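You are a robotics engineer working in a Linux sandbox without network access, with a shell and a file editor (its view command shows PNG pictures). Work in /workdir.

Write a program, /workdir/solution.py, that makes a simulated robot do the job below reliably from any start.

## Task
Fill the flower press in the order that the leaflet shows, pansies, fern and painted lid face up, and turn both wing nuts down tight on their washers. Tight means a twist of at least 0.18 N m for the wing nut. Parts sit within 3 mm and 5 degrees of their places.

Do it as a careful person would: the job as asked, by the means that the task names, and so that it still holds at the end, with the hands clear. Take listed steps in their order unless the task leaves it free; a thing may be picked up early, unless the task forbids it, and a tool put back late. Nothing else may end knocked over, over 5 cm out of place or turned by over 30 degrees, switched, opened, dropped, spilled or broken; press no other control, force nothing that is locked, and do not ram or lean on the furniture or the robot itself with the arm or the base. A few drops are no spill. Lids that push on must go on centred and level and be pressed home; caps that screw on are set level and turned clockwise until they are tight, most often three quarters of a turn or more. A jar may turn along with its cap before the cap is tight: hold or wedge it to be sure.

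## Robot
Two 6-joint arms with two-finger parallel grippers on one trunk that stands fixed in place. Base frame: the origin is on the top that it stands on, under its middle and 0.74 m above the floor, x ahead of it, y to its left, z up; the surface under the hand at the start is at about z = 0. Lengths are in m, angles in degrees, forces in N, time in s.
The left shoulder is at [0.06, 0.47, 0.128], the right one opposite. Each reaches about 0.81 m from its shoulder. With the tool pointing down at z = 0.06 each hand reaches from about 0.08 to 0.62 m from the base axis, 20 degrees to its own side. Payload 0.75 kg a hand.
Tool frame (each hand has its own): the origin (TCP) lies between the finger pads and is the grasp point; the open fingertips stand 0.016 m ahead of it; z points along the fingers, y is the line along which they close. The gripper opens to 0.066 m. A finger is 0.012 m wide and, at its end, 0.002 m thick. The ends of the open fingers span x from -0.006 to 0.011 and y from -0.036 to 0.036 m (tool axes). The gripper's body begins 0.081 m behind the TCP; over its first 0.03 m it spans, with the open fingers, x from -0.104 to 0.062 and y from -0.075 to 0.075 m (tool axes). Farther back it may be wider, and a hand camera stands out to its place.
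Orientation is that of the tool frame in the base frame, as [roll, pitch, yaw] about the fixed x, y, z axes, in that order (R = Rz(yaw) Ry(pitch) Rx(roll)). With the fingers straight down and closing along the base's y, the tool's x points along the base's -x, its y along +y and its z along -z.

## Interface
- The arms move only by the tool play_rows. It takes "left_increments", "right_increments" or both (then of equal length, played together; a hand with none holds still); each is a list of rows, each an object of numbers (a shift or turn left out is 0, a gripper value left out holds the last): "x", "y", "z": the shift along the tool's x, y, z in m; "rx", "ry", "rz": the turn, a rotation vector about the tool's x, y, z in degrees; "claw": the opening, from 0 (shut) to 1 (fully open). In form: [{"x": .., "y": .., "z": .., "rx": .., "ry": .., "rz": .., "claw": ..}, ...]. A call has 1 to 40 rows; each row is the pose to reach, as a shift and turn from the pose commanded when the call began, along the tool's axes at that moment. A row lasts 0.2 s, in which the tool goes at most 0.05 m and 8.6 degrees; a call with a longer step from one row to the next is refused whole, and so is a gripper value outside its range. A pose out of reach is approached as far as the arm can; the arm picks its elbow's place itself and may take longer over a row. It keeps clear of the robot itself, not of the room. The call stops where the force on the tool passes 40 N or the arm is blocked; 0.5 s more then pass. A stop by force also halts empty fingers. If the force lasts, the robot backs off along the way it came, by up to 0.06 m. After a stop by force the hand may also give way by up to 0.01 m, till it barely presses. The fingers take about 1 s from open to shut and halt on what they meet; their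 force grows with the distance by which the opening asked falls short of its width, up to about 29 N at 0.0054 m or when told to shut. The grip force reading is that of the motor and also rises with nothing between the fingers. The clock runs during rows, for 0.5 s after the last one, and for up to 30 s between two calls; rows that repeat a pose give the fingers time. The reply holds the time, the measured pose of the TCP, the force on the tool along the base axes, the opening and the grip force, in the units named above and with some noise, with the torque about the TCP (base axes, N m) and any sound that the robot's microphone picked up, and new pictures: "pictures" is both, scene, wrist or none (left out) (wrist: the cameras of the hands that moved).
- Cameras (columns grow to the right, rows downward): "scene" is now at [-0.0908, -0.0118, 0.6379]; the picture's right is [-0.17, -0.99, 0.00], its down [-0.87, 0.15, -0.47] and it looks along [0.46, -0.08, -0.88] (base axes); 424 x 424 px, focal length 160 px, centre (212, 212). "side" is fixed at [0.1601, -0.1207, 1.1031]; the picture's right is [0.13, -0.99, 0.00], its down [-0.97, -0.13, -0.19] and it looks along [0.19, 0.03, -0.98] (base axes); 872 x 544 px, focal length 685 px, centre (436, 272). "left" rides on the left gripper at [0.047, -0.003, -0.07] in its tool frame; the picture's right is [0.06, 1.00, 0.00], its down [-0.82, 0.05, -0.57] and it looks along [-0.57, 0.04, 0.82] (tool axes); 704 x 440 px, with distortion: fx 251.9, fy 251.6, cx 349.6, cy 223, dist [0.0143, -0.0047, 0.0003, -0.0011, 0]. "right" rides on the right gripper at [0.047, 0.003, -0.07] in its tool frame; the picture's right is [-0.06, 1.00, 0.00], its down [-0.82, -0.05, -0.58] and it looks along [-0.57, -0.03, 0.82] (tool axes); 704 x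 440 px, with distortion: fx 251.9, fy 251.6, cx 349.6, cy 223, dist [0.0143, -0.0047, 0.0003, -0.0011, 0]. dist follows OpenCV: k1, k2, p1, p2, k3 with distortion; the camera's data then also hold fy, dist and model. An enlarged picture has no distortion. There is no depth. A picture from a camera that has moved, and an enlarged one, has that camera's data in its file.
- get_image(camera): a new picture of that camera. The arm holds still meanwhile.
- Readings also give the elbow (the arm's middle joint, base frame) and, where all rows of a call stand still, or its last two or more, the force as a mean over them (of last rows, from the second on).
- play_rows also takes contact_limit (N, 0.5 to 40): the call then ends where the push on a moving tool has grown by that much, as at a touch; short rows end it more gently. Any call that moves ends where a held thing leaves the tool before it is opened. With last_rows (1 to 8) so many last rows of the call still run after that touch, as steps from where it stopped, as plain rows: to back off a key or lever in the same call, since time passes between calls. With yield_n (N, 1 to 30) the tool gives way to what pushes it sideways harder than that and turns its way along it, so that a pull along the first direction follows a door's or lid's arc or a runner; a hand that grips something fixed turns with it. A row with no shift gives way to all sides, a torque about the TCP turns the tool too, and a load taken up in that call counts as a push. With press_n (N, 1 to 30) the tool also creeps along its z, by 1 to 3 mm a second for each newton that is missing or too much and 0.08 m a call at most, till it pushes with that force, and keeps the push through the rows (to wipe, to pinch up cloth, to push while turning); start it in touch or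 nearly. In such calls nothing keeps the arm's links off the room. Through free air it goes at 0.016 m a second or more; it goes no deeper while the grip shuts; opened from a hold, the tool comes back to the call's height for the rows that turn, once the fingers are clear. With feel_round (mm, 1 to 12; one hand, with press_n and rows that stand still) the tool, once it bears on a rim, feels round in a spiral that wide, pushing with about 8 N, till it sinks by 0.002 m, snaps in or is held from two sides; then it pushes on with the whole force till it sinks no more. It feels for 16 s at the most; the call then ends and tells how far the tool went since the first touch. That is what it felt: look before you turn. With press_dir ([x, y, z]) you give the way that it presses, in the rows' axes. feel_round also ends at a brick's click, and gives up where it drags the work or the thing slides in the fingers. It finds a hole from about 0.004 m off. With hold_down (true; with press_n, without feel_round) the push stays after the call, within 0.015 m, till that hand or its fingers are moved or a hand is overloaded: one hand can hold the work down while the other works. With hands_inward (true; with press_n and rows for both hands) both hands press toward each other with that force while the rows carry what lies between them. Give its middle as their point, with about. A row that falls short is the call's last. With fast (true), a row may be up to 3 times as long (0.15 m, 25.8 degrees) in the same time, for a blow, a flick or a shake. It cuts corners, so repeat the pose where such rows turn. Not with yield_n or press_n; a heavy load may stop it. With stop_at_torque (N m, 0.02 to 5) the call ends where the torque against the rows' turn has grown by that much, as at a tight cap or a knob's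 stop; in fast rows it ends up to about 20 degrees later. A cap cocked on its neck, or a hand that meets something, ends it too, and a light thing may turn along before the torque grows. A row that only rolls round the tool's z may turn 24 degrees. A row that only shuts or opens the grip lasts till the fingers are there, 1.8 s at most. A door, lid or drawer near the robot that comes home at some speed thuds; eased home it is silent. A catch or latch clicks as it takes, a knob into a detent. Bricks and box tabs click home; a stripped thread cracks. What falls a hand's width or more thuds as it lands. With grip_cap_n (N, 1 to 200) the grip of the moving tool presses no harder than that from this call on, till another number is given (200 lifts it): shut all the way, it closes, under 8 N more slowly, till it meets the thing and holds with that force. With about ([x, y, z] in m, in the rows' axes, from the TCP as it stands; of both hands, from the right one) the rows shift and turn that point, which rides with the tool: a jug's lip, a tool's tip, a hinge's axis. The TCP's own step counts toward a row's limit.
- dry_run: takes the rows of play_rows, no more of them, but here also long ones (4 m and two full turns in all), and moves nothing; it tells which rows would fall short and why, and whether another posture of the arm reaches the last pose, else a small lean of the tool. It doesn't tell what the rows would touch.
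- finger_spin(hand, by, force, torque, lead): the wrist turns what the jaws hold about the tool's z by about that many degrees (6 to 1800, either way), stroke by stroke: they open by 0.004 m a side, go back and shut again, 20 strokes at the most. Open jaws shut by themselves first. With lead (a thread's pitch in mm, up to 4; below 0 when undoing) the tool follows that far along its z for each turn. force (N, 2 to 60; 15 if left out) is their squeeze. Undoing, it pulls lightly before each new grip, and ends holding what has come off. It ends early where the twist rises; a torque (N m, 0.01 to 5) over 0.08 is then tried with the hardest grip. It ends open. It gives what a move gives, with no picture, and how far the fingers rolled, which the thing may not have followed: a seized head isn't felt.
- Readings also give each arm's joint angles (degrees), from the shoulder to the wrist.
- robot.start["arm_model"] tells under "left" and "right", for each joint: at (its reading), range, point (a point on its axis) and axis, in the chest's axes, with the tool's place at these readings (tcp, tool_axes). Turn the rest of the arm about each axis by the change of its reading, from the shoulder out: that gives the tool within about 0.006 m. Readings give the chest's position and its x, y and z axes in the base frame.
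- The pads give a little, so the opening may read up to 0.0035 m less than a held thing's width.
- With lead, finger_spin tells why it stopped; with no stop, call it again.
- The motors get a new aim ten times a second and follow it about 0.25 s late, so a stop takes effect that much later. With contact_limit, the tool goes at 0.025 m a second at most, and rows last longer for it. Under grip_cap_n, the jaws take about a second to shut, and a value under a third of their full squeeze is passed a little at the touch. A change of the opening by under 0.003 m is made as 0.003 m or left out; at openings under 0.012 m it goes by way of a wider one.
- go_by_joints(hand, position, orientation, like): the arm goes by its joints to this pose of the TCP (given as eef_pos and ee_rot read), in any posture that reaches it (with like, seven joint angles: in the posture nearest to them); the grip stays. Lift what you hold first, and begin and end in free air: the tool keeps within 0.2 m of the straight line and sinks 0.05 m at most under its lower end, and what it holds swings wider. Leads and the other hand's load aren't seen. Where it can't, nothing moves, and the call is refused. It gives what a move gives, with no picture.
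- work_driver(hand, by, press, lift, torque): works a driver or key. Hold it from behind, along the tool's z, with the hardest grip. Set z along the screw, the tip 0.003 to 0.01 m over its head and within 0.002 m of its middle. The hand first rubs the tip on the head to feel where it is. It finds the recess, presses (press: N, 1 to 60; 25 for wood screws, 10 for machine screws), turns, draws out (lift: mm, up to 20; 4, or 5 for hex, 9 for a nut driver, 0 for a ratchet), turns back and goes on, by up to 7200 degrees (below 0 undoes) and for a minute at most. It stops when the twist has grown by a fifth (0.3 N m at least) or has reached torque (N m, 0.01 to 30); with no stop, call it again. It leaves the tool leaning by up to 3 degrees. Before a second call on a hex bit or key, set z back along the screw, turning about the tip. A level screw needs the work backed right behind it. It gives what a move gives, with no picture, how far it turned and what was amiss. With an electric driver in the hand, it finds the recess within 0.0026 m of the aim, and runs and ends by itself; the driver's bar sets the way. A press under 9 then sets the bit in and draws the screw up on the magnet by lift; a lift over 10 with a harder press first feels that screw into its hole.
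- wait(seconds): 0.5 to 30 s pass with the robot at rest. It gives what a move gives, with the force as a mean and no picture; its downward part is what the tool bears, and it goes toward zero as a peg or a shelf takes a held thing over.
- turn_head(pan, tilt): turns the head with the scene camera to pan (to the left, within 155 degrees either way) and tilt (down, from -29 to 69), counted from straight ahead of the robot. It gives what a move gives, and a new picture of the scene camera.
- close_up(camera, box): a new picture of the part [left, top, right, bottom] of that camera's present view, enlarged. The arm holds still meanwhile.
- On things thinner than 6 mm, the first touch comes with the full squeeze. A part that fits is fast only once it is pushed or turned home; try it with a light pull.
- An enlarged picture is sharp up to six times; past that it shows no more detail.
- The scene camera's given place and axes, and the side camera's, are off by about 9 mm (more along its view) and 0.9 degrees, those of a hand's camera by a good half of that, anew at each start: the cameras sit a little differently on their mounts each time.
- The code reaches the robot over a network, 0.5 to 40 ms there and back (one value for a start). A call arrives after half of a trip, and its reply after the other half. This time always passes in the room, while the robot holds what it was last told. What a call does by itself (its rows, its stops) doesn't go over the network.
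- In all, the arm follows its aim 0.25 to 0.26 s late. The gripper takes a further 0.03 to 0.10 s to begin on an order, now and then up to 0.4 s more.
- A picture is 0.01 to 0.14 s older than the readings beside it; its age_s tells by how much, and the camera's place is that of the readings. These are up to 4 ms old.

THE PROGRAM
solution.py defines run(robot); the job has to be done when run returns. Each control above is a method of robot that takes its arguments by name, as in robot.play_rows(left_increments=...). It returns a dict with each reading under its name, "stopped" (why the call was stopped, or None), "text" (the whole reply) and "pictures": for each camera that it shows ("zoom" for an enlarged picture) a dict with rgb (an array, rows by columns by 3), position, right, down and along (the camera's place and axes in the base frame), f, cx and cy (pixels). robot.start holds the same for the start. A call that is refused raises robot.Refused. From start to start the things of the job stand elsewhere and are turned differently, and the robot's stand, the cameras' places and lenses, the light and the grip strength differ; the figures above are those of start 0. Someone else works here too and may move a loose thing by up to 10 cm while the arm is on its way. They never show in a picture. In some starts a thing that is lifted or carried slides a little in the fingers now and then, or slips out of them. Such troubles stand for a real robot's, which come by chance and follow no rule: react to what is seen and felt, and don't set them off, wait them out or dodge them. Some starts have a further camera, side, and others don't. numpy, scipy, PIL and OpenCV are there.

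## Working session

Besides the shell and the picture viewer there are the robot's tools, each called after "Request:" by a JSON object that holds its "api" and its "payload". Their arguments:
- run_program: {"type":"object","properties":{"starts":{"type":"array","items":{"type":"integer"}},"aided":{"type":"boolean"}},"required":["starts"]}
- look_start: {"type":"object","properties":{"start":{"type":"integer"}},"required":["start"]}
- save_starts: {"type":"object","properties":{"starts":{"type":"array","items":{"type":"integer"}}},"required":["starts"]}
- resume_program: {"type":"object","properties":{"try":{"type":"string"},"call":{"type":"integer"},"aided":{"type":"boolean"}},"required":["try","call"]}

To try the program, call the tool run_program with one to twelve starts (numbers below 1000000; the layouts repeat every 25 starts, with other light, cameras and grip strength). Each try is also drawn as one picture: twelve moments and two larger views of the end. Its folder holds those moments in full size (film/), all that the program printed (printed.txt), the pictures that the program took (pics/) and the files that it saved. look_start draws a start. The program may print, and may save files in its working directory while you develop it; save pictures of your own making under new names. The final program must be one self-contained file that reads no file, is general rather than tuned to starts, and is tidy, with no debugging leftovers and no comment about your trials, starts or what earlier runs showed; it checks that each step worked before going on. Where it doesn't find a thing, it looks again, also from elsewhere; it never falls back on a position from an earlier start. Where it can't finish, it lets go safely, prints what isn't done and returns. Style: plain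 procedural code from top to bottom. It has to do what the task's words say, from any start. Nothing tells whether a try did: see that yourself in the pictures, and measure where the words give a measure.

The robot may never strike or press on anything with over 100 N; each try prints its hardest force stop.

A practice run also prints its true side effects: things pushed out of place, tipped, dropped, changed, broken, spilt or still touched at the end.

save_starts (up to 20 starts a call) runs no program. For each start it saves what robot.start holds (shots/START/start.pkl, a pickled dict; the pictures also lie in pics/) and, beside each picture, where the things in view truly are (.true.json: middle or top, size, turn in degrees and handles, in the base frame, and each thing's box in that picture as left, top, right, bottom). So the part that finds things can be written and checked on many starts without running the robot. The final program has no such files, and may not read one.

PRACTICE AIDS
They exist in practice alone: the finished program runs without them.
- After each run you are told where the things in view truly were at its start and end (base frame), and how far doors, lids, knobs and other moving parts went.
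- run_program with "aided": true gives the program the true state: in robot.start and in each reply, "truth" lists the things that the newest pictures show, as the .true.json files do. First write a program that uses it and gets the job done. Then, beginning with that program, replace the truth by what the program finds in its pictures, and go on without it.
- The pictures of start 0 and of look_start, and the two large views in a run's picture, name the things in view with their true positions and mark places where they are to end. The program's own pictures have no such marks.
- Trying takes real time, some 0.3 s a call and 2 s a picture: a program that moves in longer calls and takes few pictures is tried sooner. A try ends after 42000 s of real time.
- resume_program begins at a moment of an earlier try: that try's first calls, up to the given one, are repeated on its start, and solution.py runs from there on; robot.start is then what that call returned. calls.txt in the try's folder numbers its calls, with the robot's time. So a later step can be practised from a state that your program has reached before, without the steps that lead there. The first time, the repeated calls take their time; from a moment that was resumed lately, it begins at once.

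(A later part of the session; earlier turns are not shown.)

```bash
cd /workdir; cat src/p4_task.py
```

```text
# ---------------------------------------------------------------- the work place

def work_place(w):
    """Where the press is to stand: along the near edge of the board, between the two arms unless it has to make way."""
    return dict(w["press"], p=np.array([-0.145, w["making way"] - w["board"][0][1], MAT]), R=rot_z(np.pi / 2))


def find_press(w):
    """Place the press, with its x axis toward the stud of the left arm."""
    press = w["press"]
    found = in_view(w, press["kind"], w["views"])
    unsure, w["press in doubt"] = "p" not in press or w["press in doubt"], False
    if unsure and not found:
        found = locate(w, press["kind"])
    if found:
        seen = dict(press, p=np.r_[found[0]["p"][:2], MAT], R=rot_z(heading(found[0]["R"][:, 0]) % np.pi))
        if unsure or norm(spine(seen) - spine(press)).max() > 0.008:
            press.update(seen)
    #D say('press', ['%.2f' % t['score'] for t in found], press['p'] * 1000, '%.1f' % (heading(press['R'][:, 0]) / RAD), trs(w, 'base'))


def is_at_work_place(w):
    press, goal = w["press"], work_place(w)
    ends = [on_press(w, STUD * side, MAT) - goal["p"] - goal["R"] @ [STUD * side, 0, 0] for side in (1, -1)]
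    reach = [ease(w, arm, on_press(w, STUD * arm["side"], STUD_TIP + 0.04), tool_down(0)) for arm in w["arms"]]
    return norm(np.array(ends)).max() < 0.03 and min(reach) > 2 * RAD and abs(press["p"][0]) < BOARD[0] - 0.025


def is_in_the_way(w, thing):
    return apart(thing, work_place(w)) < PARTS[thing["kind"]]["width"] / 2 + (0.055 if thing["kind"] == "nut" else 0.036)


def shift_part(w, thing, taker=None):
    """Move a part out of the work place and toward the arm that is to take it; a nut is stood up on the way."""
    arm = taker if taker and best_grip(w, taker, thing)["merit"] > 0.35 else best_arm(w, thing)
    taker, goal = taker or arm, work_place(w)
    take(w, arm, thing)
    rise(w, arm, floor_of(w, thing) + 0.047)
    measure_hold(w, arm, see(w, arm))
    near = goal["p"] + [0.015, 0.22 * taker["side"], 0] if thing["kind"] == "nut" else thing["p"]
    set_aside(w, arm, near, taker, goal if arm is taker else None)


def is_ready_for(w, arm, thing):
    return not is_lying(thing) and best_grip(w, arm, thing)["merit"] > 0.2


def ready_a_nut(w):
    """Stand one more nut up beside the work place, on the side of the arm that will need it. Gives whether one needed that."""
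    takers = [arm for arm in w["arms"] if "nut" not in w["fitted"][arm["side"]]]
    nuts = sorted(in_view(w, "nut", w["views"])[:len(takers)], key=lambda nut: -nut["p"][1])
    #D say('nuts', [('%.2f' % t['score'], middle_of(t)[:2] * 1000, round(tilt_of(t['R']) / RAD)) for t in nuts])
    if len(nuts) < len(takers):
        takers = [max(takers, key=lambda arm: best_grip(w, arm, nut)["merit"]) for nut in nuts]
    waiting = [(nut, arm) for nut, arm in zip(nuts, takers)
               if is_in_the_way(w, nut) or (not is_ready_for(w, arm, nut) and ease_of_taking(w, nut) > 0.35)]
    if waiting:
        shift_part(w, *max(waiting, key=lambda pair: best_grip(w, pair[1], pair[0])["merit"]))
    return bool(waiting)


def move_press(w):
    """Clear the work place and stand the press there."""
    if ready_a_nut(w):
        return
    goal = work_place(w)
    if sample(w["maps"]["room"], (spine(goal)[None, :, :2] - w["maps"]["cells"][0, 0, :2]) / 0.003).min() < 0.03:
        for kind in dict.fromkeys(LEAFLET + ["washer"]):
            for thing in in_view(w, kind, w["views"]):
                if is_in_the_way(w, thing):
                    return shift_part(w, thing)
    arm = w["arms"][int(w["making way"] < 0)] if w["making way"] else best_arm(w, w["press"])
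    w["press in doubt"] = True
    take(w, arm, w["press"])
    lift_clear(w, arm)
    measure_hold(w, arm, see(w, arm))
    options = [tool_pose(arm, goal["p"], goal["R"] @ rot_z(yaw)) for yaw in (0, np.pi)]
    if any(w["fitted"].values()):
        options = [min(options, key=lambda pose: norm(turn_vector(pose[1] @ hand_pose(w, arm)[1].T)))]
    set_down(w, arm, *max(options, key=lambda pose: ease(w, arm, *pose)))
    w["press"], w["making way"] = goal, 0


def is_hemmed_in(w, thing):
    """Whether a part lies too close to the press to be gripped. The press is then to make way, and comes back after it."""
    if ease_of_taking(w, thing) > 0.02 or apart(thing, w["press"]) > 0.07 or floor_of(w, thing) > MAT:
        return False
    offset = middle_of(thing)[1] - work_place(w)["p"][1]
    w["making way"] = -np.sign(offset) * max(0.17 - abs(offset), 0.065)
    return True


# ---------------------------------------------------------------- onto the studs

def along_press(w, arm):
    """Tool axes that point down, with the camera looking toward the other arm's end of the press."""
    return w["press"]["R"] @ tool_down(np.pi * (arm["side"] > 0))


def seat_of(w, arm, kind):
    """Where a part comes to rest on the press."""
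    return on_press(w, 0 if is_plate(kind) else STUD * arm["side"], stack_top(w) + PARTS["washer"]["height"] * (kind == "nut"))


def view_press(w, arm, kind):
    """A picture of the press from above the seat of a part."""
    travel(w, arm, on_press(w, arm["side"] * (OFF_MIDDLE if is_plate(kind) else STUD + 0.02), 0), along_press(w, arm))
    return see(w, arm)


def measure_press(w, view):
    """Place the press by its body and, where a layer is to go on, exactly by its two studs."""
    press = w["press"]
    fits = [fit_outline(view, press["kind"], guess, press["R"], freedom(x=0.004, yaw=3), 0.004) for guess in around(press["p"], 0.005)]
    p, R, share = max(fits, key=lambda fit: fit[2] + overlap(view, press["kind"], *fit[:2]))
    #D say('body %.2f' % share, p * 1000, '%.1f' % (heading(R[:, 0]) / RAD), trs(w, 'base'))
    if press["kind"] != FILLED and share > 0.5:
        # A fit can slide along a stud's shaft, so those that end on its bright tip and agree with the body are preferred.
        def merit(fit):
            tips = mean_in(view, view["light"], [fit[0] + rim @ fit[1].T for rim in PARTS["studs"]["rims"]])
            return fit[2] + 0.35 * np.nan_to_num(tips) - 35 * min(norm(fit[0] - p), 0.0025)

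        free, guesses = freedom(x=0.002, yaw=1), p + block(np.linspace(-0.004, 0.004, 5), (-0.002, 0, 0.002), [0]) @ R.T
        p, R, _ = max((fit_outline(view, "studs", guess, R, free, 0.0015) for guess in guesses), key=merit)
        p, R, share = fit_outline(view, "studs", p, R, free, 0.001)
        #D say('studs %.2f' % share, p * 1000, '%.1f' % (heading(R[:, 0]) / RAD))
    if share < 0.42:
        w["press in doubt"] = True
        raise Setback("the hand's camera does not show the press where it was")
    press.update(p=p, R=R)


def measure_bare_stud(w, arm):
    """Place the arm's stud closely enough for a washer: by its sides, as they show from two directions."""
    press = w["press"]
    for R in (press["R"] @ tool_down(np.pi / 2), along_press(w, arm)):
        stud = on_press(w, STUD * arm["side"], MAT)
        travel(w, arm, stud + R @ [0.07, 0, 0], R)
        other = on_press(w, -STUD * arm["side"], MAT) + disc(0.02, (0.05, 0.09))
        view = without(see(w, arm), placed_solids("washer", *held_pose(w, arm)) + [other])
        across = rot_z(heading(stud - view["p"]))[:, 1]
        fits = [fit_outline(view, "studs", press["p"] + shift * across, press["R"], freedom(x=0.002), 0.0015) for shift in np.linspace(-0.003, 0.003, 5)]
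        p, _, share = max(fits, key=lambda fit: fit[2])
        if share < 0.42:
            raise Setback("the hand's camera does not show the stud")
        press["p"] = press["p"] + across * (across @ (p - press["p"]))
        #D say('studs %.2f' % share, press['p'] * 1000, '%.1f' % (heading(press['R'][:, 0]) / RAD))


def over_studs(w, arm, height):
    """The pose of the tool that has the held part in line with the studs, with its underside at that height."""
    held, R = arm["held"], along_press(w, arm)
    p = np.r_[seat_of(w, arm, held["kind"])[:2], height]
    if held["kind"] == "nut":
        R = turn(np.cross(R @ held["R"][:, 2], UP)) @ R
    if not is_plate(held["kind"]):
        return p - R @ held["p"], R
    return max((tool_pose(arm, p, w["press"]["R"] @ rot_z(yaw)) for yaw in (0, np.pi)), key=lambda pose: pose[1][:, 0] @ R[:, 0])


def bring_over(w, arm):
    """Carry the held part to where the studs show beside it, look, and then line it up just above them."""
    kind = arm["held"]["kind"]
    p, R = over_studs(w, arm, STUD_TIP + 0.012)
    travel(w, arm, p + R @ ([0.02, 0.047 * arm["side"], 0] if is_plate(kind) else [-0.03, 0, 0]), R)
    view = see(w, arm)
    measure_hold(w, arm, view)
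    view = without(view, placed_solids(kind, *held_pose(w, arm)))
    measure_press(w, view)
    if kind == "washer":
        measure_bare_stud(w, arm)
    if kind == "nut":
        w["press"]["p"][:2] += (seated_pose(w, arm, "washer", view)[0] - seat_of(w, arm, "washer"))[:2]
    for _ in range(3):
        travel(w, arm, *over_studs(w, arm, STUD_TIP))
        if measure_hold(w, arm, see(w, arm)) < 0.003:
            if abs(arm["held"]["R"][2, 2]) < np.cos((10 if kind == "washer" else 25) * RAD):
                raise Setback(f"the {kind} sits askew between the fingers")
            p, R = over_studs(w, arm, STUD_TIP - 0.001)
            if settle(w, arm, p, R, 0.007, within=0.0005, lever=0.08 * is_plate(kind), slant=(1.5 if is_plate(kind) else 2.5) * RAD):
                #D say('over', hs(w, arm), held_pose(w, arm)[0] * 1000, '%.1f' % (heading(held_pose(w, arm)[1][:, 0]) / RAD))
                return
    raise Setback(f"the {kind} does not stay in line with the studs")


def goes_on(w, arm, depth):
    """Dip the held part that far below the tips of the studs. Gives whether it went along without shifting in the fingers."""
    dip(w, arm, over_studs(w, arm, STUD_TIP - depth)[0][2])
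    #D say('dipped', hs(w, arm), held_pose(w, arm)[0] * 1000, '%.1f' % (heading(held_pose(w, arm)[1][:, 0]) / RAD))
    return measure_hold(w, arm, see(w, arm)) < 0.0025 and held_pose(w, arm)[0][2] < STUD_TIP - depth + 0.003


def thread_on(w, arm):
    """Pass the held part over the studs and let it go: a layer or washer at its seat, a nut where it meets the thread."""
    kind = arm["held"]["kind"]
    w["in doubt"] = (arm, kind)
    for _ in range(3):
        bring_over(w, arm)
        if (kind != "nut" or goes_on(w, arm, 0.0025)) and goes_on(w, arm, 0.007):
            if kind != "nut":
                p, R = over_studs(w, arm, stack_top(w) + 0.003)
                move(w, arm, np.r_[p[:2], max(p[2], stack_top(w) + 0.001 + TIP)], R, speed=0.04, free=False)
                #D say('slid', hs(w, arm), held_pose(w, arm)[0] * 1000, '%.1f' % (heading(held_pose(w, arm)[1][:, 0]) / RAD))
            return let_go(w, arm)
    raise Setback(f"the {kind} does not go onto the studs")


def seated_pose(w, arm, kind, view):
    """The pose of a part that should be on the studs, at or near its seat."""
    seat, axes = seat_of(w, arm, kind), w["press"]["R"]
    if kind == "nut":
        guesses = [(seat + z * UP, rot_z(yaw * RAD)) for z in (0.0015, 0.0055) for yaw in range(0, 180, 15)]
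        fits = [fit_outline(view, kind, p, R, freedom(0.002, 0.003, 0.5, 10), 0.003) for p, R in guesses]
    else:
        free = freedom(0.003, 0.004, 2, 2) if is_plate(kind) else freedom(0.002, 0.001)
        fits = [fit_outline(view, kind, guess, axes, free, 0.004) for guess in around(seat, 0.003)]
    p, R, share = max(fits, key=lambda fit: fit[2])
    filled = overlap(view, kind, p, R)
    #D say('seated', kind, '%.2f %.2f' % (share, filled), (p - seat) * 1000, R[:2, 2] / RAD, trs(w, kind, near=seat))
    # The first card has the colour of the base, and only its height tells that it is there.
    lowest, highest = -0.002 if w["press"]["kind"] == "base" else -0.004, dict(washer=0.002, nut=0.011).get(kind, 0.004)
    if share + filled > 0.9 and norm((p - seat)[:2]) < 0.008 and lowest < (p - seat)[2] < highest and tilt_of(R) < 2 * RAD:
        return p, R
    raise Setback(f"the {kind} is not seen in its place on the press")


def check_fitting(w):
    """Look whether the part that was last brought to the press sits on it, and count it if it does."""
    arm, kind = w["in doubt"]
    view = view_press(w, arm, kind)
    w["in doubt"] = None
    if not is_plate(kind):
        measure_press(w, view)
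    seated_pose(w, arm, kind, view)
    if is_plate(kind):
        w["press"]["kind"] = STAGES[STAGES.index(w["press"]["kind"]) + 1]
    else:
        w["fitted"][arm["side"]].append(kind)


def add_layer(w):
    found = locate(w, LEAFLET[STAGES.index(w["press"]["kind"])])
    thing = max(found, key=lambda thing: thing["score"] + 0.5 * min(ease_of_taking(w, thing), 0.6))
    arm = best_arm(w, thing)
    take(w, arm, thing)
    thread_on(w, arm)
    check_fitting(w)


def add_to_stud(w, arm, kind):
    """Put a washer or a nut on the arm's stud, or first move it to where that arm can take it."""
    found = locate(w, kind)[:sum(kind not in fitted for fitted in w["fitted"].values())]
    thing = max(found, key=lambda thing: arm["side"] * thing["p"][1] + (floor_of(w, thing) > MAT))
    if is_hemmed_in(w, thing):
        return
    if not is_ready_for(w, arm, thing):
        return shift_part(w, thing, arm)
    take(w, arm, thing)
    thread_on(w, arm)
    check_fitting(w)


# ---------------------------------------------------------------- turning the nuts

# Height of the grasp point with the fingers beside the wings, and the twist to reach: well over the 0.18 N m asked for.
WING_HEIGHT = 0.0945
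TWIST = 0.3


def hold_press(w, arm):
    """Grip the press by the arm's end of its base, leaning out of the other hand's way."""
    set_fingers(w, arm, OPENING)
    measure_press(w, view_press(w, arm, "washer"))
    R = w["press"]["R"] @ tool_down(np.pi * (arm["side"] < 0), -20 * RAD)
    p = on_press(w, 0.075 * arm["side"], MAT + 0.008) - R @ PAD
    travel(w, arm, p, R)
    settle(w, arm, p + 0.06 * UP, R, 0, within=0.0015, tries=4)
    move(w, arm, p, R, speed=0.04)
    set_fingers(w, arm, 0, 20)
    #D say('holding', hs(w, arm))
    if abs(arm["gap"] - PARTS["base"]["width"]) > 0.004:
        raise Setback(f"the fingers shut to {arm['gap'] * 1000:.0f} mm, not on the press")


def straddle_nut(w, arm):
    """Put the open fingers on both sides of the nut's wings. Gives its place and how far it is above its washer."""
    set_fingers(w, arm, 0.05)
    view = view_press(w, arm, "nut")
    measure_press(w, view)
    p, R = seated_pose(w, arm, "nut", view)
    axes = [tool_down(heading(R[:, 1]) + yaw) for yaw in (0, np.pi)]
    R = min(axes, key=lambda A: wrap(joints_for(w, arm, p, A)[5] - 15 * RAD))
    goal = np.r_[p[:2], WING_HEIGHT] - R @ [0.001, 0, 0]
    travel(w, arm, goal, R)
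    settle(w, arm, goal, R, 0, within=0.0008, lever=0)
    #D nutstate(w, arm, 'straddled')
    return goal, p[2] - seat_of(w, arm, "nut")[2]


def stay_at(w, arm, goal):
    """Rolling shakes the arm's joints free of their friction, and the hand may then creep; lead it back."""
    p, R = hand_pose(w, arm)
    if norm(goal - p) > 0.002:
        #D say('drifted', (goal - p) * 1000)
        settle(w, arm, goal, tool_down(heading(-R[:, 0])), 0, within=0.0015, lever=0, tries=3)


def run_down(w, arm, goal, height):
    """Push the wings round with half-shut fingers, half a turn a stroke, until the nut meets its washer."""
    for _ in range(int(height / 0.0005) + 2):
        set_fingers(w, arm, 0.019)
        if roll(w, arm, 120 * RAD - arm["aim"][5], stop_at_torque=0.1):
            break
        set_fingers(w, arm, 0.048)
        roll(w, arm, -222 * RAD)
        stay_at(w, arm, goal)
    #D nutstate(w, arm, 'run down')


def twist_tight(w, arm, goal):
    """Grip the nut by its hub and turn it in small steps. Gives whether the twist, less the wrist's friction, got high enough."""
    def twist_after(angle):
        stopped = roll(w, arm, angle, step=5 * RAD, stop_at_torque=TWIST + 0.15)
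        return stopped, arm["torque"][2]

    roll(w, arm, -9 * RAD)
    friction = np.mean([twist_after(3 * RAD)[1] for _ in range(3)])
    stay_at(w, arm, goal)
    set_fingers(w, arm, 0)
    #D nutstate(w, arm, 'hub friction %.2f' % friction)
    twists = [0]
    while arm["aim"][5] < 160 * RAD and abs(arm["gap"] - 2 * HUB) < 0.004:
        stopped, twist = twist_after(10 * RAD)
        twists.append(twist - friction)
        if stopped or min(twists[-2:]) > TWIST:
            #D nutstate(w, arm, 'twisted %s' % np.round(twists, 2).tolist())
            return not stopped or "torque" in stopped
    #D nutstate(w, arm, 'not tight %s' % np.round(twists, 2).tolist())
    return False


def screw_down(w, arm):
    helper = next(other for other in w["arms"] if other is not arm)
    hold_press(w, helper)
    tight = False
    for _ in range(8):
        goal, height = straddle_nut(w, arm)
        if height > 0.001:
            run_down(w, arm, goal, height)
        else:
            tight = twist_tight(w, arm, goal)
        let_go(w, arm)
        fix_command(w, arm)
        if tight:
            break
    park(w, arm)
    let_go(w, helper)
    if not tight:
        raise Setback("the nut does not turn down tight")
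    w["fitted"][arm["side"]].append("twist")


# ---------------------------------------------------------------- the job

def left_to_do(w):
    """The steps that remain, in their order, each with its words, its function and that function's further arguments."""
    steps = [(f"put on layer {n + 1} ({kind})", add_layer, ()) for n, kind in enumerate(LEAFLET)][STAGES.index(w["press"]["kind"]):]
    for arm in w["arms"]:
        if "washer" not in w["fitted"][arm["side"]]:
            steps.append((f"put on the {arm['name']} washer", add_to_stud, (arm, "washer")))
    for arm in w["arms"]:
        if "nut" not in w["fitted"][arm["side"]]:
            steps.append((f"put on the {arm['name']} wing nut", add_to_stud, (arm, "nut")))
        if "twist" not in w["fitted"][arm["side"]]:
            steps.append((f"tighten the {arm['name']} wing nut", screw_down, (arm,)))
    if w["fitted"][1].count("twist") < 2:
        steps.append(("make sure that the left wing nut has stayed tight", screw_down, (w["arms"][0],)))
    return steps


def free_hands(w):
    """After a setback, put back what is held and draw both hands clear."""
    for arm in sorted(w["arms"], key=lambda arm: -hand_pose(w, arm)[0][2]):
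        if arm["held"] and arm["gap"] > arm["held"]["gap"] - 0.004:
            try:
                lift_clear(w, arm)
                fix_command(w, arm)
                put_back(w, arm)
                w["in doubt"] = None
            except Setback as setback:
                print(f"Setback: {setback}.")
        let_go(w, arm)
        fix_command(w, arm)


def next_step(w):
    get_bearings(w)
    survey(w)
    find_press(w)
    if w["in doubt"]:
        check_fitting(w)
    elif not is_at_work_place(w):
        move_press(w)
    else:
        _, step, arguments = left_to_do(w)[0]
        step(w, *arguments)


def make_world(robot):
    """All that is known of the robot and the job, in one dictionary."""
    return {"robot": robot, "arms": [make_arm(robot.start, name) for name in ("left", "right")], "board": (np.zeros(3), np.eye(3)),
            "press": dict(kind="base"), "fitted": {1: [], -1: []}, "in doubt": None, "press in doubt": False, "missed": [], "failed grips": [],
            "making way": 0, "head poses": [(-8, 55), (-20, 45), (4, 62)]}


def do_job(w):
    shaken, idle = False, 0
    while left_to_do(w) and idle < 24:
        remaining = len(left_to_do(w))
        try:
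            if shaken:
                free_hands(w)
            shaken = False
            next_step(w)
        except (Setback, w["robot"].Refused) as setback:
            print(f"Setback: {setback}.")
            #D say('SETBACK', setback); w['setbacks'] = w.get('setbacks', 0) + 1
            shaken = True
        idle = 0 if len(left_to_do(w)) < remaining else idle + 1
        #D if not shaken: mark(w, left_to_do(w)[0][0] if left_to_do(w) else 'end')
        #D if w.get('setbacks', 0) >= _MAXSET: break
    try:
        if shaken:
            free_hands(w)
        for arm in w["arms"]:
            park(w, arm)
    except (Setback, w["robot"].Refused) as setback:
        print(f"Setback: {setback}.")
    for words, _, _ in left_to_do(w):
        print(f"Not done: {words}.")


def run(robot):
    do_job(make_world(robot))
```

```bash
cd /workdir; cat src/p3_hands.py
```

```text
# ---------------------------------------------------------------- looking round

def get_bearings(w):
    for arm in w["arms"]:
        park(w, arm)
    if not any(arm["calibrated"] for arm in w["arms"]):
        find_board(w)
    for arm in w["arms"]:
        if not arm["calibrated"]:
            calibrate_hand(w, arm)
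            park(w, arm)


def survey(w):
    """With the arms out of the way, picture the board and note where it is bare."""
    halves = [block((-0.2, 0.2), (-0.02 * side, 0.46 * side), (0, 0.05)) for side in (1, -1)]
    w["views"] = [study(head_picture(w, corners), w["head"]) for corners in halves]
    cells = level_grid((0, 0), BOARD + 0.01, 0.003, MAT)
    left, right = (sample(view["colours"]["mat"], project(view, cells)) > 0.5 for view in w["views"])
    inner = (abs(cells[..., :2]) < BOARD - 0.012).all(-1)
    taken = ~np.where(cells[..., 1] > 0, left, right) & inner
    taken = grow(ndimage.binary_opening(taken, np.ones((2, 2))), 1)
    w["maps"] = dict(cells=cells, room=ndimage.distance_transform_edt(~taken) * 0.003,
                     tops=cells[::2, ::2][taken[::2, ::2]] + 0.02 * UP)


def see(w, arm):
    """A picture from one hand, less the fingers of both."""
    view = study(look(w, arm), arm)
    poses = [hand_pose(w, each) for each in w["arms"]]
    return without(view, [p + solid @ R.T for each, (p, R) in zip(w["arms"], poses) for solid in finger_solids(each["gap"])])


def rated(w, things):
    """The things that are likely enough, the surest first; one that was missed before counts less."""
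    things = [dict(thing, score=thing["score"] - 0.15 * sum(kind == thing["kind"] and norm(p - thing["p"]) < 0.02 for kind, p in w["missed"]))
              for thing in things]
    return sorted([thing for thing in things if thing["score"] > 0.58], key=lambda thing: -thing["score"])


def stud_solids(w):
    """The studs, each with what sits on it."""
    sizes = [(0.02, 0.092) if "nut" in fitted else (0.012, 0.072) if "washer" in fitted else (0.004, 0.06) for fitted in w["fitted"].values()]
    return [on_press(w, STUD * side, 0) + solid for side, (radius, top) in zip(w["fitted"], sizes)
            for solid in (disc(0.004, (stack_top(w), STUD_TIP)), disc(radius, (stack_top(w), max(top, stack_top(w)))))]


def press_solids(w):
    return placed_solids(w["press"]["kind"], w["press"]["p"], w["press"]["R"])


def in_view(w, kind, views):
    """The loose parts of a kind that these views show, or the press itself."""
    if kind in STAGES:
        return rated(w, scan(views, kind, MAT))
    views = [without(view, stud_solids(w)) for view in views]
    beside = scan([without(view, press_solids(w)) for view in views], kind, MAT if kind == "nut" else RISER)
    return rated(w, [thing for thing in beside if apart(thing, w["press"]) > 0.03] + on_the_lid(w, kind, views))


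def on_the_lid(w, kind, views):
    """Washers or nuts that have fallen onto the filled press."""
    if is_plate(kind) or w["press"]["kind"] != FILLED:
        return []
    found = [thing for view in views for thing in measure(view, kind, on_press(w, 0, stack_top(w)), 0.1)]
    return distinct([thing for thing in found if thing["score"] > 0.65 and floor_of(w, thing) > MAT])


def locate(w, kind):
    """The loose parts of a kind. Where the head shows none, the hands look from several places."""
    found = in_view(w, kind, w["views"])
    for x, y, yaw in ((-0.2, 0.2, 0), (-0.1, 0.3, 90), (-0.02, 0.24, 150)):
        if not found:
            views = []
            for arm in w["arms"]:
                move(w, arm, np.array([x, arm["side"] * y, 0.2]), tool_down(-arm["side"] * yaw * RAD), speed=0.2)
                views.append(see(w, arm))
                park(w, arm)
            found = in_view(w, kind, views)
    if not found:
        raise Setback(f"no camera shows the {kind}")
    #D say('located', kind, [('%.2f' % t['score'], middle_of(t)[:2] * 1000) for t in found[:4]])
    return found


def stack_top(w):
    return MAT + PARTS[w["press"]["kind"]]["height"]


def on_press(w, x, height):
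    """The point at x along the press and at a height over the floor of the board's frame."""
    return np.r_[(w["press"]["p"] + x * w["press"]["R"][:, 0])[:2], height]


def floor_at(w, points):
    """The height of what lies under these points: the press, the board or the table."""
    over_press = (abs((points - w["press"]["p"]) @ w["press"]["R"])[..., :2] < (0.095, 0.027)).all(-1)
    return np.where(over_press, stack_top(w), MAT * (abs(points[..., :2]) < BOARD).all(-1))


def floor_of(w, thing):
    return MAT if is_plate(thing["kind"]) else float(floor_at(w, middle_of(thing)))


# ---------------------------------------------------------------- room for the hand

# Boxes that hold the hand above its fingertips, as lowest and highest corner in the tool frame.
HAND_BOXES = np.array([[[-0.025, -0.078, -0.102], [0.028, 0.078, -0.07]], [[0.03, -0.015, -0.1], [0.066, 0.015, -0.068]],
                       [[-0.115, -0.03, -0.145], [-0.04, 0.03, -0.094]], [[-0.04, -0.03, -0.2], [0.03, 0.03, -0.1]]])
STUD_TIP = MAT + STUD_TOP


def clearance(w, p, R, gap):
    """The least distance of the hand, but for its fingertips, from the board and what stands on it."""
    fingers = [[[-half, min(side * gap / 2, side * (gap / 2 + thick)), z - 0.03], [half + 0.004, max(side * gap / 2, side * (gap / 2 + thick)), z]]
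               for side in (-1, 1) for z, half, thick in ((-0.012, 0.022, 0.02), (-0.042, 0.03, 0.024))]
    boxes = np.r_[HAND_BOXES, fingers]
    studs = [on_press(w, x, z) for x in (-STUD, STUD) for z in np.arange(STUD_TIP, 0.03, -0.005)]
    lid = w["press"]["p"] + block(np.linspace(-0.095, 0.095, 20), (-0.025, 0, 0.025), [stack_top(w) - MAT]) @ w["press"]["R"].T
    points = (np.r_[w["maps"]["tops"], studs, lid] - p) @ R
    points = points[norm(points) < 0.23]
    outside = np.maximum(boxes[:, None, 0] - points, points - boxes[:, None, 1])
    lowest = min((p + block(*box.T) @ R.T)[:, 2].min() for box in boxes)
    return min(lowest - MAT, np.min(norm(np.maximum(outside, 0)) + np.minimum(outside.max(-1), 0), initial=1))


def is_blocked(w, feet, floor):
    """Whether fingertips at these points would meet a step or a stud before they reach that floor."""
    return floor_at(w, feet).max() > floor or min(norm((feet - on_press(w, x, 0))[:, :2]).min() for x in (-STUD, STUD)) < 0.006


def held_pose(w, arm):
    p, R = hand_pose(w, arm)
    return p + R @ arm["held"]["p"], R @ arm["held"]["R"]


def tool_pose(arm, p, R):
    """The pose of the tool that gives the held part this pose."""
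    axes = R @ arm["held"]["R"].T
    return p - axes @ arm["held"]["p"], axes


def hang(arm, R):
    """How far the fingers and what they hold reach below the grasp point, with the tool turned to R."""
    solids = finger_solids(arm["gap"])
    if arm["held"]:
        solids += placed_solids(arm["held"]["kind"], arm["held"]["p"], arm["held"]["R"])
    return -(np.concatenate(solids) @ R[2]).min()


def free_height(w, arm, R):
    """The height at which the hand and its load pass over all that stands on the board."""
    if arm["held"] and arm["held"]["kind"] in STAGES:
        return 0.06 + hang(arm, R)
    return STUD_TIP + 0.015 + 0.01 * any("nut" in fitted for fitted in w["fitted"].values()) + hang(arm, R)


def lift_clear(w, arm):
    rise(w, arm, free_height(w, arm, hand_pose(w, arm)[1]))


def lean_to_reach(w, arm, p, R):
    origin, axes = w["board"]
    outward = p - axes.T @ (arm["shoulder"] - origin)
    axis = np.cross(outward, UP) / norm(outward[:2])
    leaned = [turn(angle * RAD * axis) @ R for angle in range(0, 31, 2)]
    return next((option for option in leaned if ease(w, arm, p, option) > -2 * RAD), R)


def travel(w, arm, p, R):
    """Rise, then cross the board to above a pose."""
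    lift_clear(w, arm)
    above = np.r_[p[:2], max(p[2], free_height(w, arm, R))]
    move(w, arm, above, lean_to_reach(w, arm, above, R), speed=0.12 if arm["held"] else 0.2)


# ---------------------------------------------------------------- taking and setting down

# The grip on each kind, the place on the pads that meets it, and how far from its middle a layer is taken.
SQUEEZE = dict(card=14, felt=14, pansies=14, fern=14, lid=20, washer=22, nut=15)
PAD = np.array([0.003, 0, TIP])
OFF_MIDDLE = 0.035

# A lying nut is taken with the hand leaning one way (upright where there is no room), and stood up with it leaning the other way.
TAKING_LEANS = {-18: 0, 24: 0.1, -2: 0.8, 2: 0.8}
STANDING_LEANS = (50, -42)

# Washers and standing nuts are taken upright, or, much less gladly, leaning clear of what they lie next to.
CLEARING_LEANS = {0: 0, -22: 0.88, 22: 0.88}

# Lines across a nut that the fingers can close on: through its hub, from tip to tip, and from edge to edge of one wing.
HUB_SIDES = np.array([[-HUB, 0, 0.005], [HUB, 0, 0.005]])
WING_TIPS = np.array([[0, -0.0176, 0.0151], [0, 0.0176, 0.0151]])
ONE_WING = np.array([[0, 0.0066, 0.0124], [0, 0.0148, 0.0084]])


def is_lying(thing):
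    return thing["kind"] == "nut" and tilt_of(thing["R"]) > 30 * RAD


def grips_on_lying_nut(nut, floor):
    """A nut that rests on both wings is taken by their tips. One that rests on its hub would roll out of that grip: it is taken by one wing."""
    p, R, grips = nut["p"], nut["R"], []
    for lean, dislike in TAKING_LEANS.items():
        if tilt_of(R) > 103 * RAD:
            ways = [(WING_TIPS, -0.002, 0)]
        else:
            ways = [(ONE_WING * [1, side, 1], 0.005, 0.6 * (side * R[2, 1] < -8 * RAD)) for side in (1, -1)]
        for span, along, mark in ways:
            ends = p + span @ R.T
            outward = np.cross(ends[1] - ends[0], UP)
            A = tool_down(heading(outward * (outward @ R[:, 2])) + np.pi * (lean > 0), lean * RAD)
            pad = PAD - [np.sign(lean) * (along + 0.003 * (abs(lean) < 10)), 0, 0]
            grips.append((np.r_[ends.mean(0)[:2], floor] - A @ pad, A, span, min(mark + dislike, 0.9)))
    return grips


def grips_on(w, arm, thing):
    """Ways to grip a part: the tool's pose, the line across the part that the fingers close on, and a mark against the less liked."""
    kind, p, R, floor = thing["kind"], thing["p"], thing["R"], floor_of(w, thing)
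    across = np.outer((-0.5, 0.5), [0, PARTS[kind]["width"], 0])
    if is_lying(thing):
        grips = grips_on_lying_nut(thing, floor)
    elif kind == "nut":
        ways = [(R @ tool_down(yaw * RAD, lean * RAD), yaw % 180, mark) for yaw in range(0, 360, 90) for lean, mark in CLEARING_LEANS.items()]
        grips = [(p + 0.001 * UP - A @ PAD, A, HUB_SIDES, mark) if by_hub else (p + 0.015 * UP - A @ (PAD - 0.01 * UP), A, WING_TIPS, 0.9)
                 for A, by_hub, mark in ways]
    elif kind == "washer":
        ways = [(tool_down(yaw * RAD, lean * RAD), mark) for yaw in range(0, 360, 15) for lean, mark in CLEARING_LEANS.items()]
        grips = [(p - 0.002 * UP - A @ PAD, A, across @ A.T @ R, max(mark, 0.1 * abs(A[1, 0]))) for A, mark in ways]
    elif kind in STAGES:
        ways = [(R @ tool_down(yaw, lean * RAD), x, 8 * abs(x) + abs(lean) / 100) for yaw in (0, np.pi)
                for x in (-0.025, 0, 0.025) for lean in (-16, -8, 0, 8, 16)]
        grips = [(p + R @ [x, 0, 0.005] - A @ PAD, A, across + [x, 0, 0], mark) for A, x, mark in ways]
    else:
        depth = 0.002 if tilt_of(R) < 0.1 * RAD else 0.007
        ways = [(R @ tool_down(yaw), -np.cos(yaw) * x, 10 * abs(x - OFF_MIDDLE)) for yaw in (0, np.pi) for x in (0.015, OFF_MIDDLE, 0.06)]
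        grips = [(p + R @ [x, 0, -depth] - A @ PAD, A, across + [x, 0, 0], mark + 0.3 * (arm["side"] * A[0, 0] < 0 and kind in PRINTS))
                 for A, x, mark in ways]
    ways = []
    for place, A, span, mark in grips:
        width = norm(span[1] - span[0])
        lowest = (block((-0.002, 0.008), (-width / 2, width / 2), [TIP]) @ A[2]).min()
        ways.append(dict(p=np.r_[place[:2], max(place[2], floor - lowest)], R=A, span=span, mark=mark, width=width, opening=min(width + 0.014, OPENING)))
    return ways


def best_grip(w, arm, thing, view=None):
    """The grip that the arm reaches with most room to spare, with its merit: under 0 if none will do.

    A grip counts less where the fingertips would land on something, or where it has failed before.
    """
    wariness, least = (2, 0.2) if view is None or is_plate(thing["kind"]) else (5, 0.01)
    view = view or w["views"][int(thing["p"][1] < 0)]
    known = placed_solids(thing["kind"], thing["p"], thing["R"]) + press_solids(w) * (not is_plate(thing["kind"]))
    covered = (view["seen"] & ~silhouette(view, known)) * (1 - view["colours"]["mat"]) * (floor_of(w, thing) == MAT)
    grips = grips_on(w, arm, thing)
    for grip in grips:
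        p, R, gap = grip["p"], grip["R"], grip["opening"]
        grip["merit"] = ease(w, arm, p, R) / (12 * RAD) + 0.5
        if grip["merit"] > 0:
            feet = p + block((-0.002, 0.003, 0.008), np.outer((-1, 1), gap / 2 + np.array([-0.003, 0, 0.003])).ravel(), [TIP]) @ R.T
            bare = max(1 - wariness * sample(covered, project(view, feet)[None]).mean(), least)
            failures = sum(name == arm["name"] and norm(p - place) < 0.015 and abs(R[:, 1] @ closing) > 0.9 for name, place, closing in w["failed grips"])
            grip["merit"] = min(grip["merit"], clearance(w, p, R, gap) / 0.008, 1.5) * bare * (1 - grip["mark"]) * 0.4 ** failures
            if not is_plate(thing["kind"]) and is_blocked(w, feet, floor_of(w, thing)):
                grip["merit"] = -1
    #D if 'colours' in view and wariness > 2: say('merits', arm['name'], ['%.2f/%.0f/%.0f' % (g['merit'], heading(-g['R'][:, 0]) / RAD, tilt_of(-g['R']) / RAD) for g in sorted(grips, key=lambda g: -g['merit'])[:6]])
    return max(grips, key=lambda grip: grip["merit"])


def ease_of_taking(w, thing):
    return max(best_grip(w, arm, thing)["merit"] for arm in w["arms"])


def best_arm(w, thing):
    merit, arm = max(((best_grip(w, arm, thing)["merit"], arm) for arm in w["arms"]), key=lambda pair: pair[0])
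    if merit < 0:
        raise Setback(f"neither hand can grip the {thing['kind']} where it lies")
    return arm


def snap_to_rest(thing, floor):
    """A part that is seen level and near its floor or the board's risers lies exactly so."""
    if tilt_of(thing["R"]) < 3 * RAD:
        for level in (floor, RISER):
            if abs(thing["p"][2] - level) < 0.003:
                return dict(thing, p=np.r_[thing["p"][:2], level], R=rot_z(heading(thing["R"][:, 0])))
    return thing


def look_closer(w, arm, thing, half):
    """Find a part again in the hand's camera."""
    view, found, floor = see(w, arm), [], floor_of(w, thing)
    if thing["kind"] not in STAGES:
        view = without(view, stud_solids(w) + press_solids(w) * (floor <= MAT))
    for level in [floor] if thing["kind"] == "nut" or floor != MAT else [thing["p"][2], MAT, RISER, RISER + 0.008]:
        if not any(t["score"] > 0.85 for t in found):
            found += [t for t in measure(view, thing["kind"], np.r_[middle_of(thing)[:2], level], half) if t["score"] > 0.55]
    if not found:
        w["missed"].append((thing["kind"], thing["p"]))
        raise Setback(f"the hand's camera does not show the {thing['kind']} where it was seen before")
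    thing = max(found, key=lambda t: t["score"] - 3 * norm(middle_of(t) - middle_of(thing)))
    rested = snap_to_rest(thing, floor)
    if rested is not thing:
        p, R, _ = fit_outline(view, thing["kind"], rested["p"], rested["R"], freedom(x=0.002, yaw=3), 0.002)
        thing = dict(thing, p=p, R=R)
    #D say('closer', thing['kind'], '%.2f' % thing['score'], middle_of(thing) * 1000, 'tilt %.0f' % (tilt_of(thing['R']) / RAD), 'roll %.0f' % (np.arcsin(thing['R'][2, 1]) / RAD), trs(w, thing['kind'], near=thing['p']))
    return thing, view


def take(w, arm, thing):
    """Look at a part from far and from near, grip it and make sure that it is held."""
    kind = thing["kind"]
    grip = best_grip(w, arm, thing)
    set_fingers(w, arm, OPENING)
    travel(w, arm, grip["p"], tool_down(heading(-grip["R"][:, 0])))
    thing, view = look_closer(w, arm, thing, 0.06)
    grip = best_grip(w, arm, thing, view)
    if grip["merit"] < 0:
        raise Setback(f"the {arm['name']} hand has no room to grip the {kind}")
    p, R, hover = grip["p"], grip["R"], (PARTS[kind]["height"] + 0.008) * UP
    travel(w, arm, p, R)
    set_fingers(w, arm, grip["opening"])
    move(w, arm, p + hover, lean_to_reach(w, arm, p + hover, R), speed=0.1)
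    thing, _ = look_closer(w, arm, thing, 0.012)
    grip = min(grips_on(w, arm, thing), key=lambda grip: norm(grip["p"] - p) + 0.1 * norm(turn_vector(grip["R"] @ R.T)))

    # A dip swings the fingers toward the shoulder, the more the nearer they are to it; by a lying nut there is little room for that.
    folded = is_lying(thing) and norm((forward(arm, arm["q"])[0] - arm["shoulder"])[:2]) < 0.28
    settle(w, arm, grip["p"], grip["R"], 0.006 if folded else min(hover[2] / 2 + 0.003, 0.016), within=0.0012 if is_plate(kind) else 0.0007)
    w["failed grips"].append((arm["name"], grip["p"], grip["R"][:, 1]))
    low = is_lying(thing) or thing["p"][2] + PARTS[kind]["height"] < floor_of(w, thing) + 0.006
    dip(w, arm, grip["p"][2] - 0.001 * low)
    set_fingers(w, arm, 0, 25 if grip["span"] is HUB_SIDES else SQUEEZE.get(kind, 25))
    #D say('gripped', hs(w, arm), 'miss', (hand_pose(w, arm)[0] - grip['p']) * 1000, 'merit', grip['mark'])
    if abs(arm["gap"] - grip["width"] + 0.001) > 0.0035:
        raise Setback(f"the fingers shut to {arm['gap'] * 1000:.0f} mm, not on the {kind}")
    w["failed grips"].pop()

    # Shutting centres the part between the fingers and squares it with them.
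    p, R = hand_pose(w, arm)
    ends = (thing["p"] + grip["span"] @ thing["R"].T - p) @ R
    across = (ends[1] - ends[0]) / grip["width"]
    axes = turn(np.cross(across, [0, np.sign(across[1]), 0])) @ R.T @ thing["R"]
    pivot = grip["span"].mean(0)
    arm["held"] = dict(kind=kind, p=ends.mean(0) * [1, 0, 1] - axes @ pivot, R=axes, pivot=pivot, gap=arm["gap"], origin=thing)


def measure_hold(w, arm, view):
    """See how the part sits in the fingers now. Gives how far that is from how it sat before."""
    held, (p, R) = arm["held"], hand_pose(w, arm)
    kind, before = held["kind"], held_pose(w, arm)
    upright_nut = kind == "nut" and not is_lying(held["origin"])
    if is_plate(kind):
        play_room = [0.004, 0.001, 0.003, RAD, 6 * RAD, RAD]
    elif is_lying(held["origin"]):
        play_room = [0.003, 0.001, 0.0015, 4 * RAD, 4 * RAD, 4 * RAD]
    else:
        play_room = [0.003, 0.001, 0.006 if upright_nut else 0.004, 0, 0, 3 * RAD]
        view = dict(view, seen=view["seen"] | grow(silhouette(view, placed_solids(kind, *before)), 6))
    if kind == "washer":
        # The pads give, and so they hide the washer's sides.
        pads = [block((-0.012, 0.018), side * (arm["gap"] / 2 + np.array([-0.00025, 0.004])), [held["p"][2] - 0.003]) for side in (1, -1)]
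        view["seen"] &= ~silhouette(view, [p + pad @ R.T for pad in pads])
    free = np.kron(np.eye(2), R) * play_room
    swinging, lever = free.copy(), before[1] @ held["pivot"]
    for k, angle in enumerate((8 if kind == "nut" else 1, 6)):
        swinging[:, 3 + k] = np.r_[np.cross(lever, R[:, k]), R[:, k]] * angle * RAD
    place, axes, share = fit_outline(view, kind, *before, free, 0.002)
    if upright_nut:
        place, axes, share = fit_outline(view, kind, place, axes, swinging, 0.0015)
    if kind == "washer" and abs((place - before[0]) @ R[:, 2]) < 0.003:
        # The picture tells little of a washer's depth in the fingers: unless it has clearly slid, it is as deep as before.
        place, axes, share = fit_outline(view, kind, *before, free * [1, 1, 0.18, 1, 1, 1], 0.002)
    #D say('first %.2f' % share)
    if share < 0.8:
        # It may have slid along the pads, or swung about the line between them.
        fits = [(place, axes, share, -0.05)]
        for angle in (-12, -4, 0, 4, 12) if is_plate(kind) else (-22, -8, 0, 8, 22):
            swing = turn(R[:, 1] * angle * RAD)
            fits += [(*fit_outline(view, kind, before[0] + lever - swing @ lever + R @ [x, 0, z], swing @ before[1], swinging, 0.0035), abs(angle) / 250)
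                     for x in (-0.006, 0, 0.006) for z in (0, 0.003)]
        place, axes, share, _ = max(fits, key=lambda fit: fit[2] - fit[3])
    if share < (0.65 if upright_nut else 0.4):
        raise Setback(f"the {kind} is not seen sitting right between the fingers")
    moved = norm(np.concatenate(placed_solids(kind, place, axes)) - np.concatenate(placed_solids(kind, *before))).max()
    held.update(p=R.T @ (place - p), R=R.T @ axes)
    #D say('hold %.2f moved %.1f' % (share, moved * 1000), held['p'] * 1000, 'z', held['R'][:2, 2] / RAD, 'at', place * 1000, 'tilt', axes[:2, 2] / RAD, trs(w, kind, near=place))
    return moved


def let_go(w, arm):
    arm["held"] = None
    set_fingers(w, arm, min(arm["gap"] + 0.014, OPENING))
    lift_clear(w, arm)


def set_down(w, arm, p, R, floor=MAT):
    """Stand the held part on the board or its risers, with the tool above p and turned to R."""
    travel(w, arm, p, R)
    settle(w, arm, np.r_[p[:2], floor + hang(arm, R)], R, 0.01, within=0.002, tries=3)
    standing_up = arm["held"]["kind"] == "nut" and tilt_of(R @ arm["held"]["R"]) < 45 * RAD
    dip(w, arm, floor + hang(arm, R) + (0.001 if standing_up else -0.0005))
    #D say('down', hs(w, arm))
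    let_go(w, arm)


def put_back(w, arm):
    held = arm["held"]
    thing = held["origin"]
    if held["kind"] == "washer":
        # However it has swung between the fingers, it comes to lie flat when their tips meet the bare board.
        held.update(p=PAD, R=tool_down(0).T)
        return set_aside(w, arm, thing["p"], arm, work_place(w))
    set_down(w, arm, *tool_pose(arm, thing["p"], thing["R"]), floor=floor_of(w, thing) if thing["kind"] == "nut" else thing["p"][2])


def set_aside(w, arm, near, taker, keep_off=None):
    """Set the held part down on bare board within the taker's reach, as near to a point as there is room.

    A nut is stood on its foot; if the hand cannot turn it that far at once, it is laid on its side for a second go.
    """
    held, maps = arm["held"], w["maps"]
    if held["kind"] == "nut" and abs(held["R"][2, 2]) < 0.85:
        slant = turn([np.clip(np.arcsin(held["R"][1, 2]), -14 * RAD, 14 * RAD), 0, 0])
        leaned = [tool_down(0, lean * RAD) for lean in np.linspace(0, STANDING_LEANS[int(held["R"][0, 2] > 0)], 26)]
        axes = slant @ leaned[-1]
        if tilt_of(axes @ held["R"]) > 36 * RAD:
            axes = min(leaned, key=lambda A: abs(tilt_of(A @ held["R"]) - 89 * RAD))
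        options = [rot_z(yaw * RAD) @ axes for yaw in range(0, 360, 20)]
    else:
        options = [rot_z(yaw * RAD) @ held["R"].T for yaw in range(0, 360, 45)]
    radius = PARTS[held["kind"]]["width"] / 2 + 0.018
    usable = (maps["room"] > radius) & (abs(maps["cells"][..., :2]) < BOARD - radius).all(-1)
    spots = maps["cells"][::3, ::3][usable[::3, ::3]]
    for spot in spots[np.argsort(norm(spots[:, :2] - near[:2]))]:
        if ease(w, taker, spot + 0.05 * UP, tool_down(0)) < 2 * RAD:
            continue
        choices = []
        for R in options:
            thing = dict(kind=held["kind"], p=spot, R=rot_z(heading((R @ held["R"])[:, 0])))
            p = np.r_[(spot - R @ held["p"])[:2], MAT + hang(arm, R)]
            cells = (spine(thing)[None, :, :2] - maps["cells"][0, 0, :2]) / 0.003
            if (ease(w, arm, p, R) > 0 and sample(maps["room"] * usable, cells).min() > radius
                    and (not keep_off or apart(thing, keep_off) > radius + 0.045)):
                choices.append((min(ease(w, arm, p, R) / (20 * RAD), clearance(w, p, R, arm["gap"] + 0.012) / 0.015), p, R))
        merit, p, R = max(choices, key=lambda choice: choice[0], default=(0, None, None))
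        if merit > 0.3:
            return set_down(w, arm, p, R)
    raise Setback(f"there is no room to set the {held['kind']} down")
```

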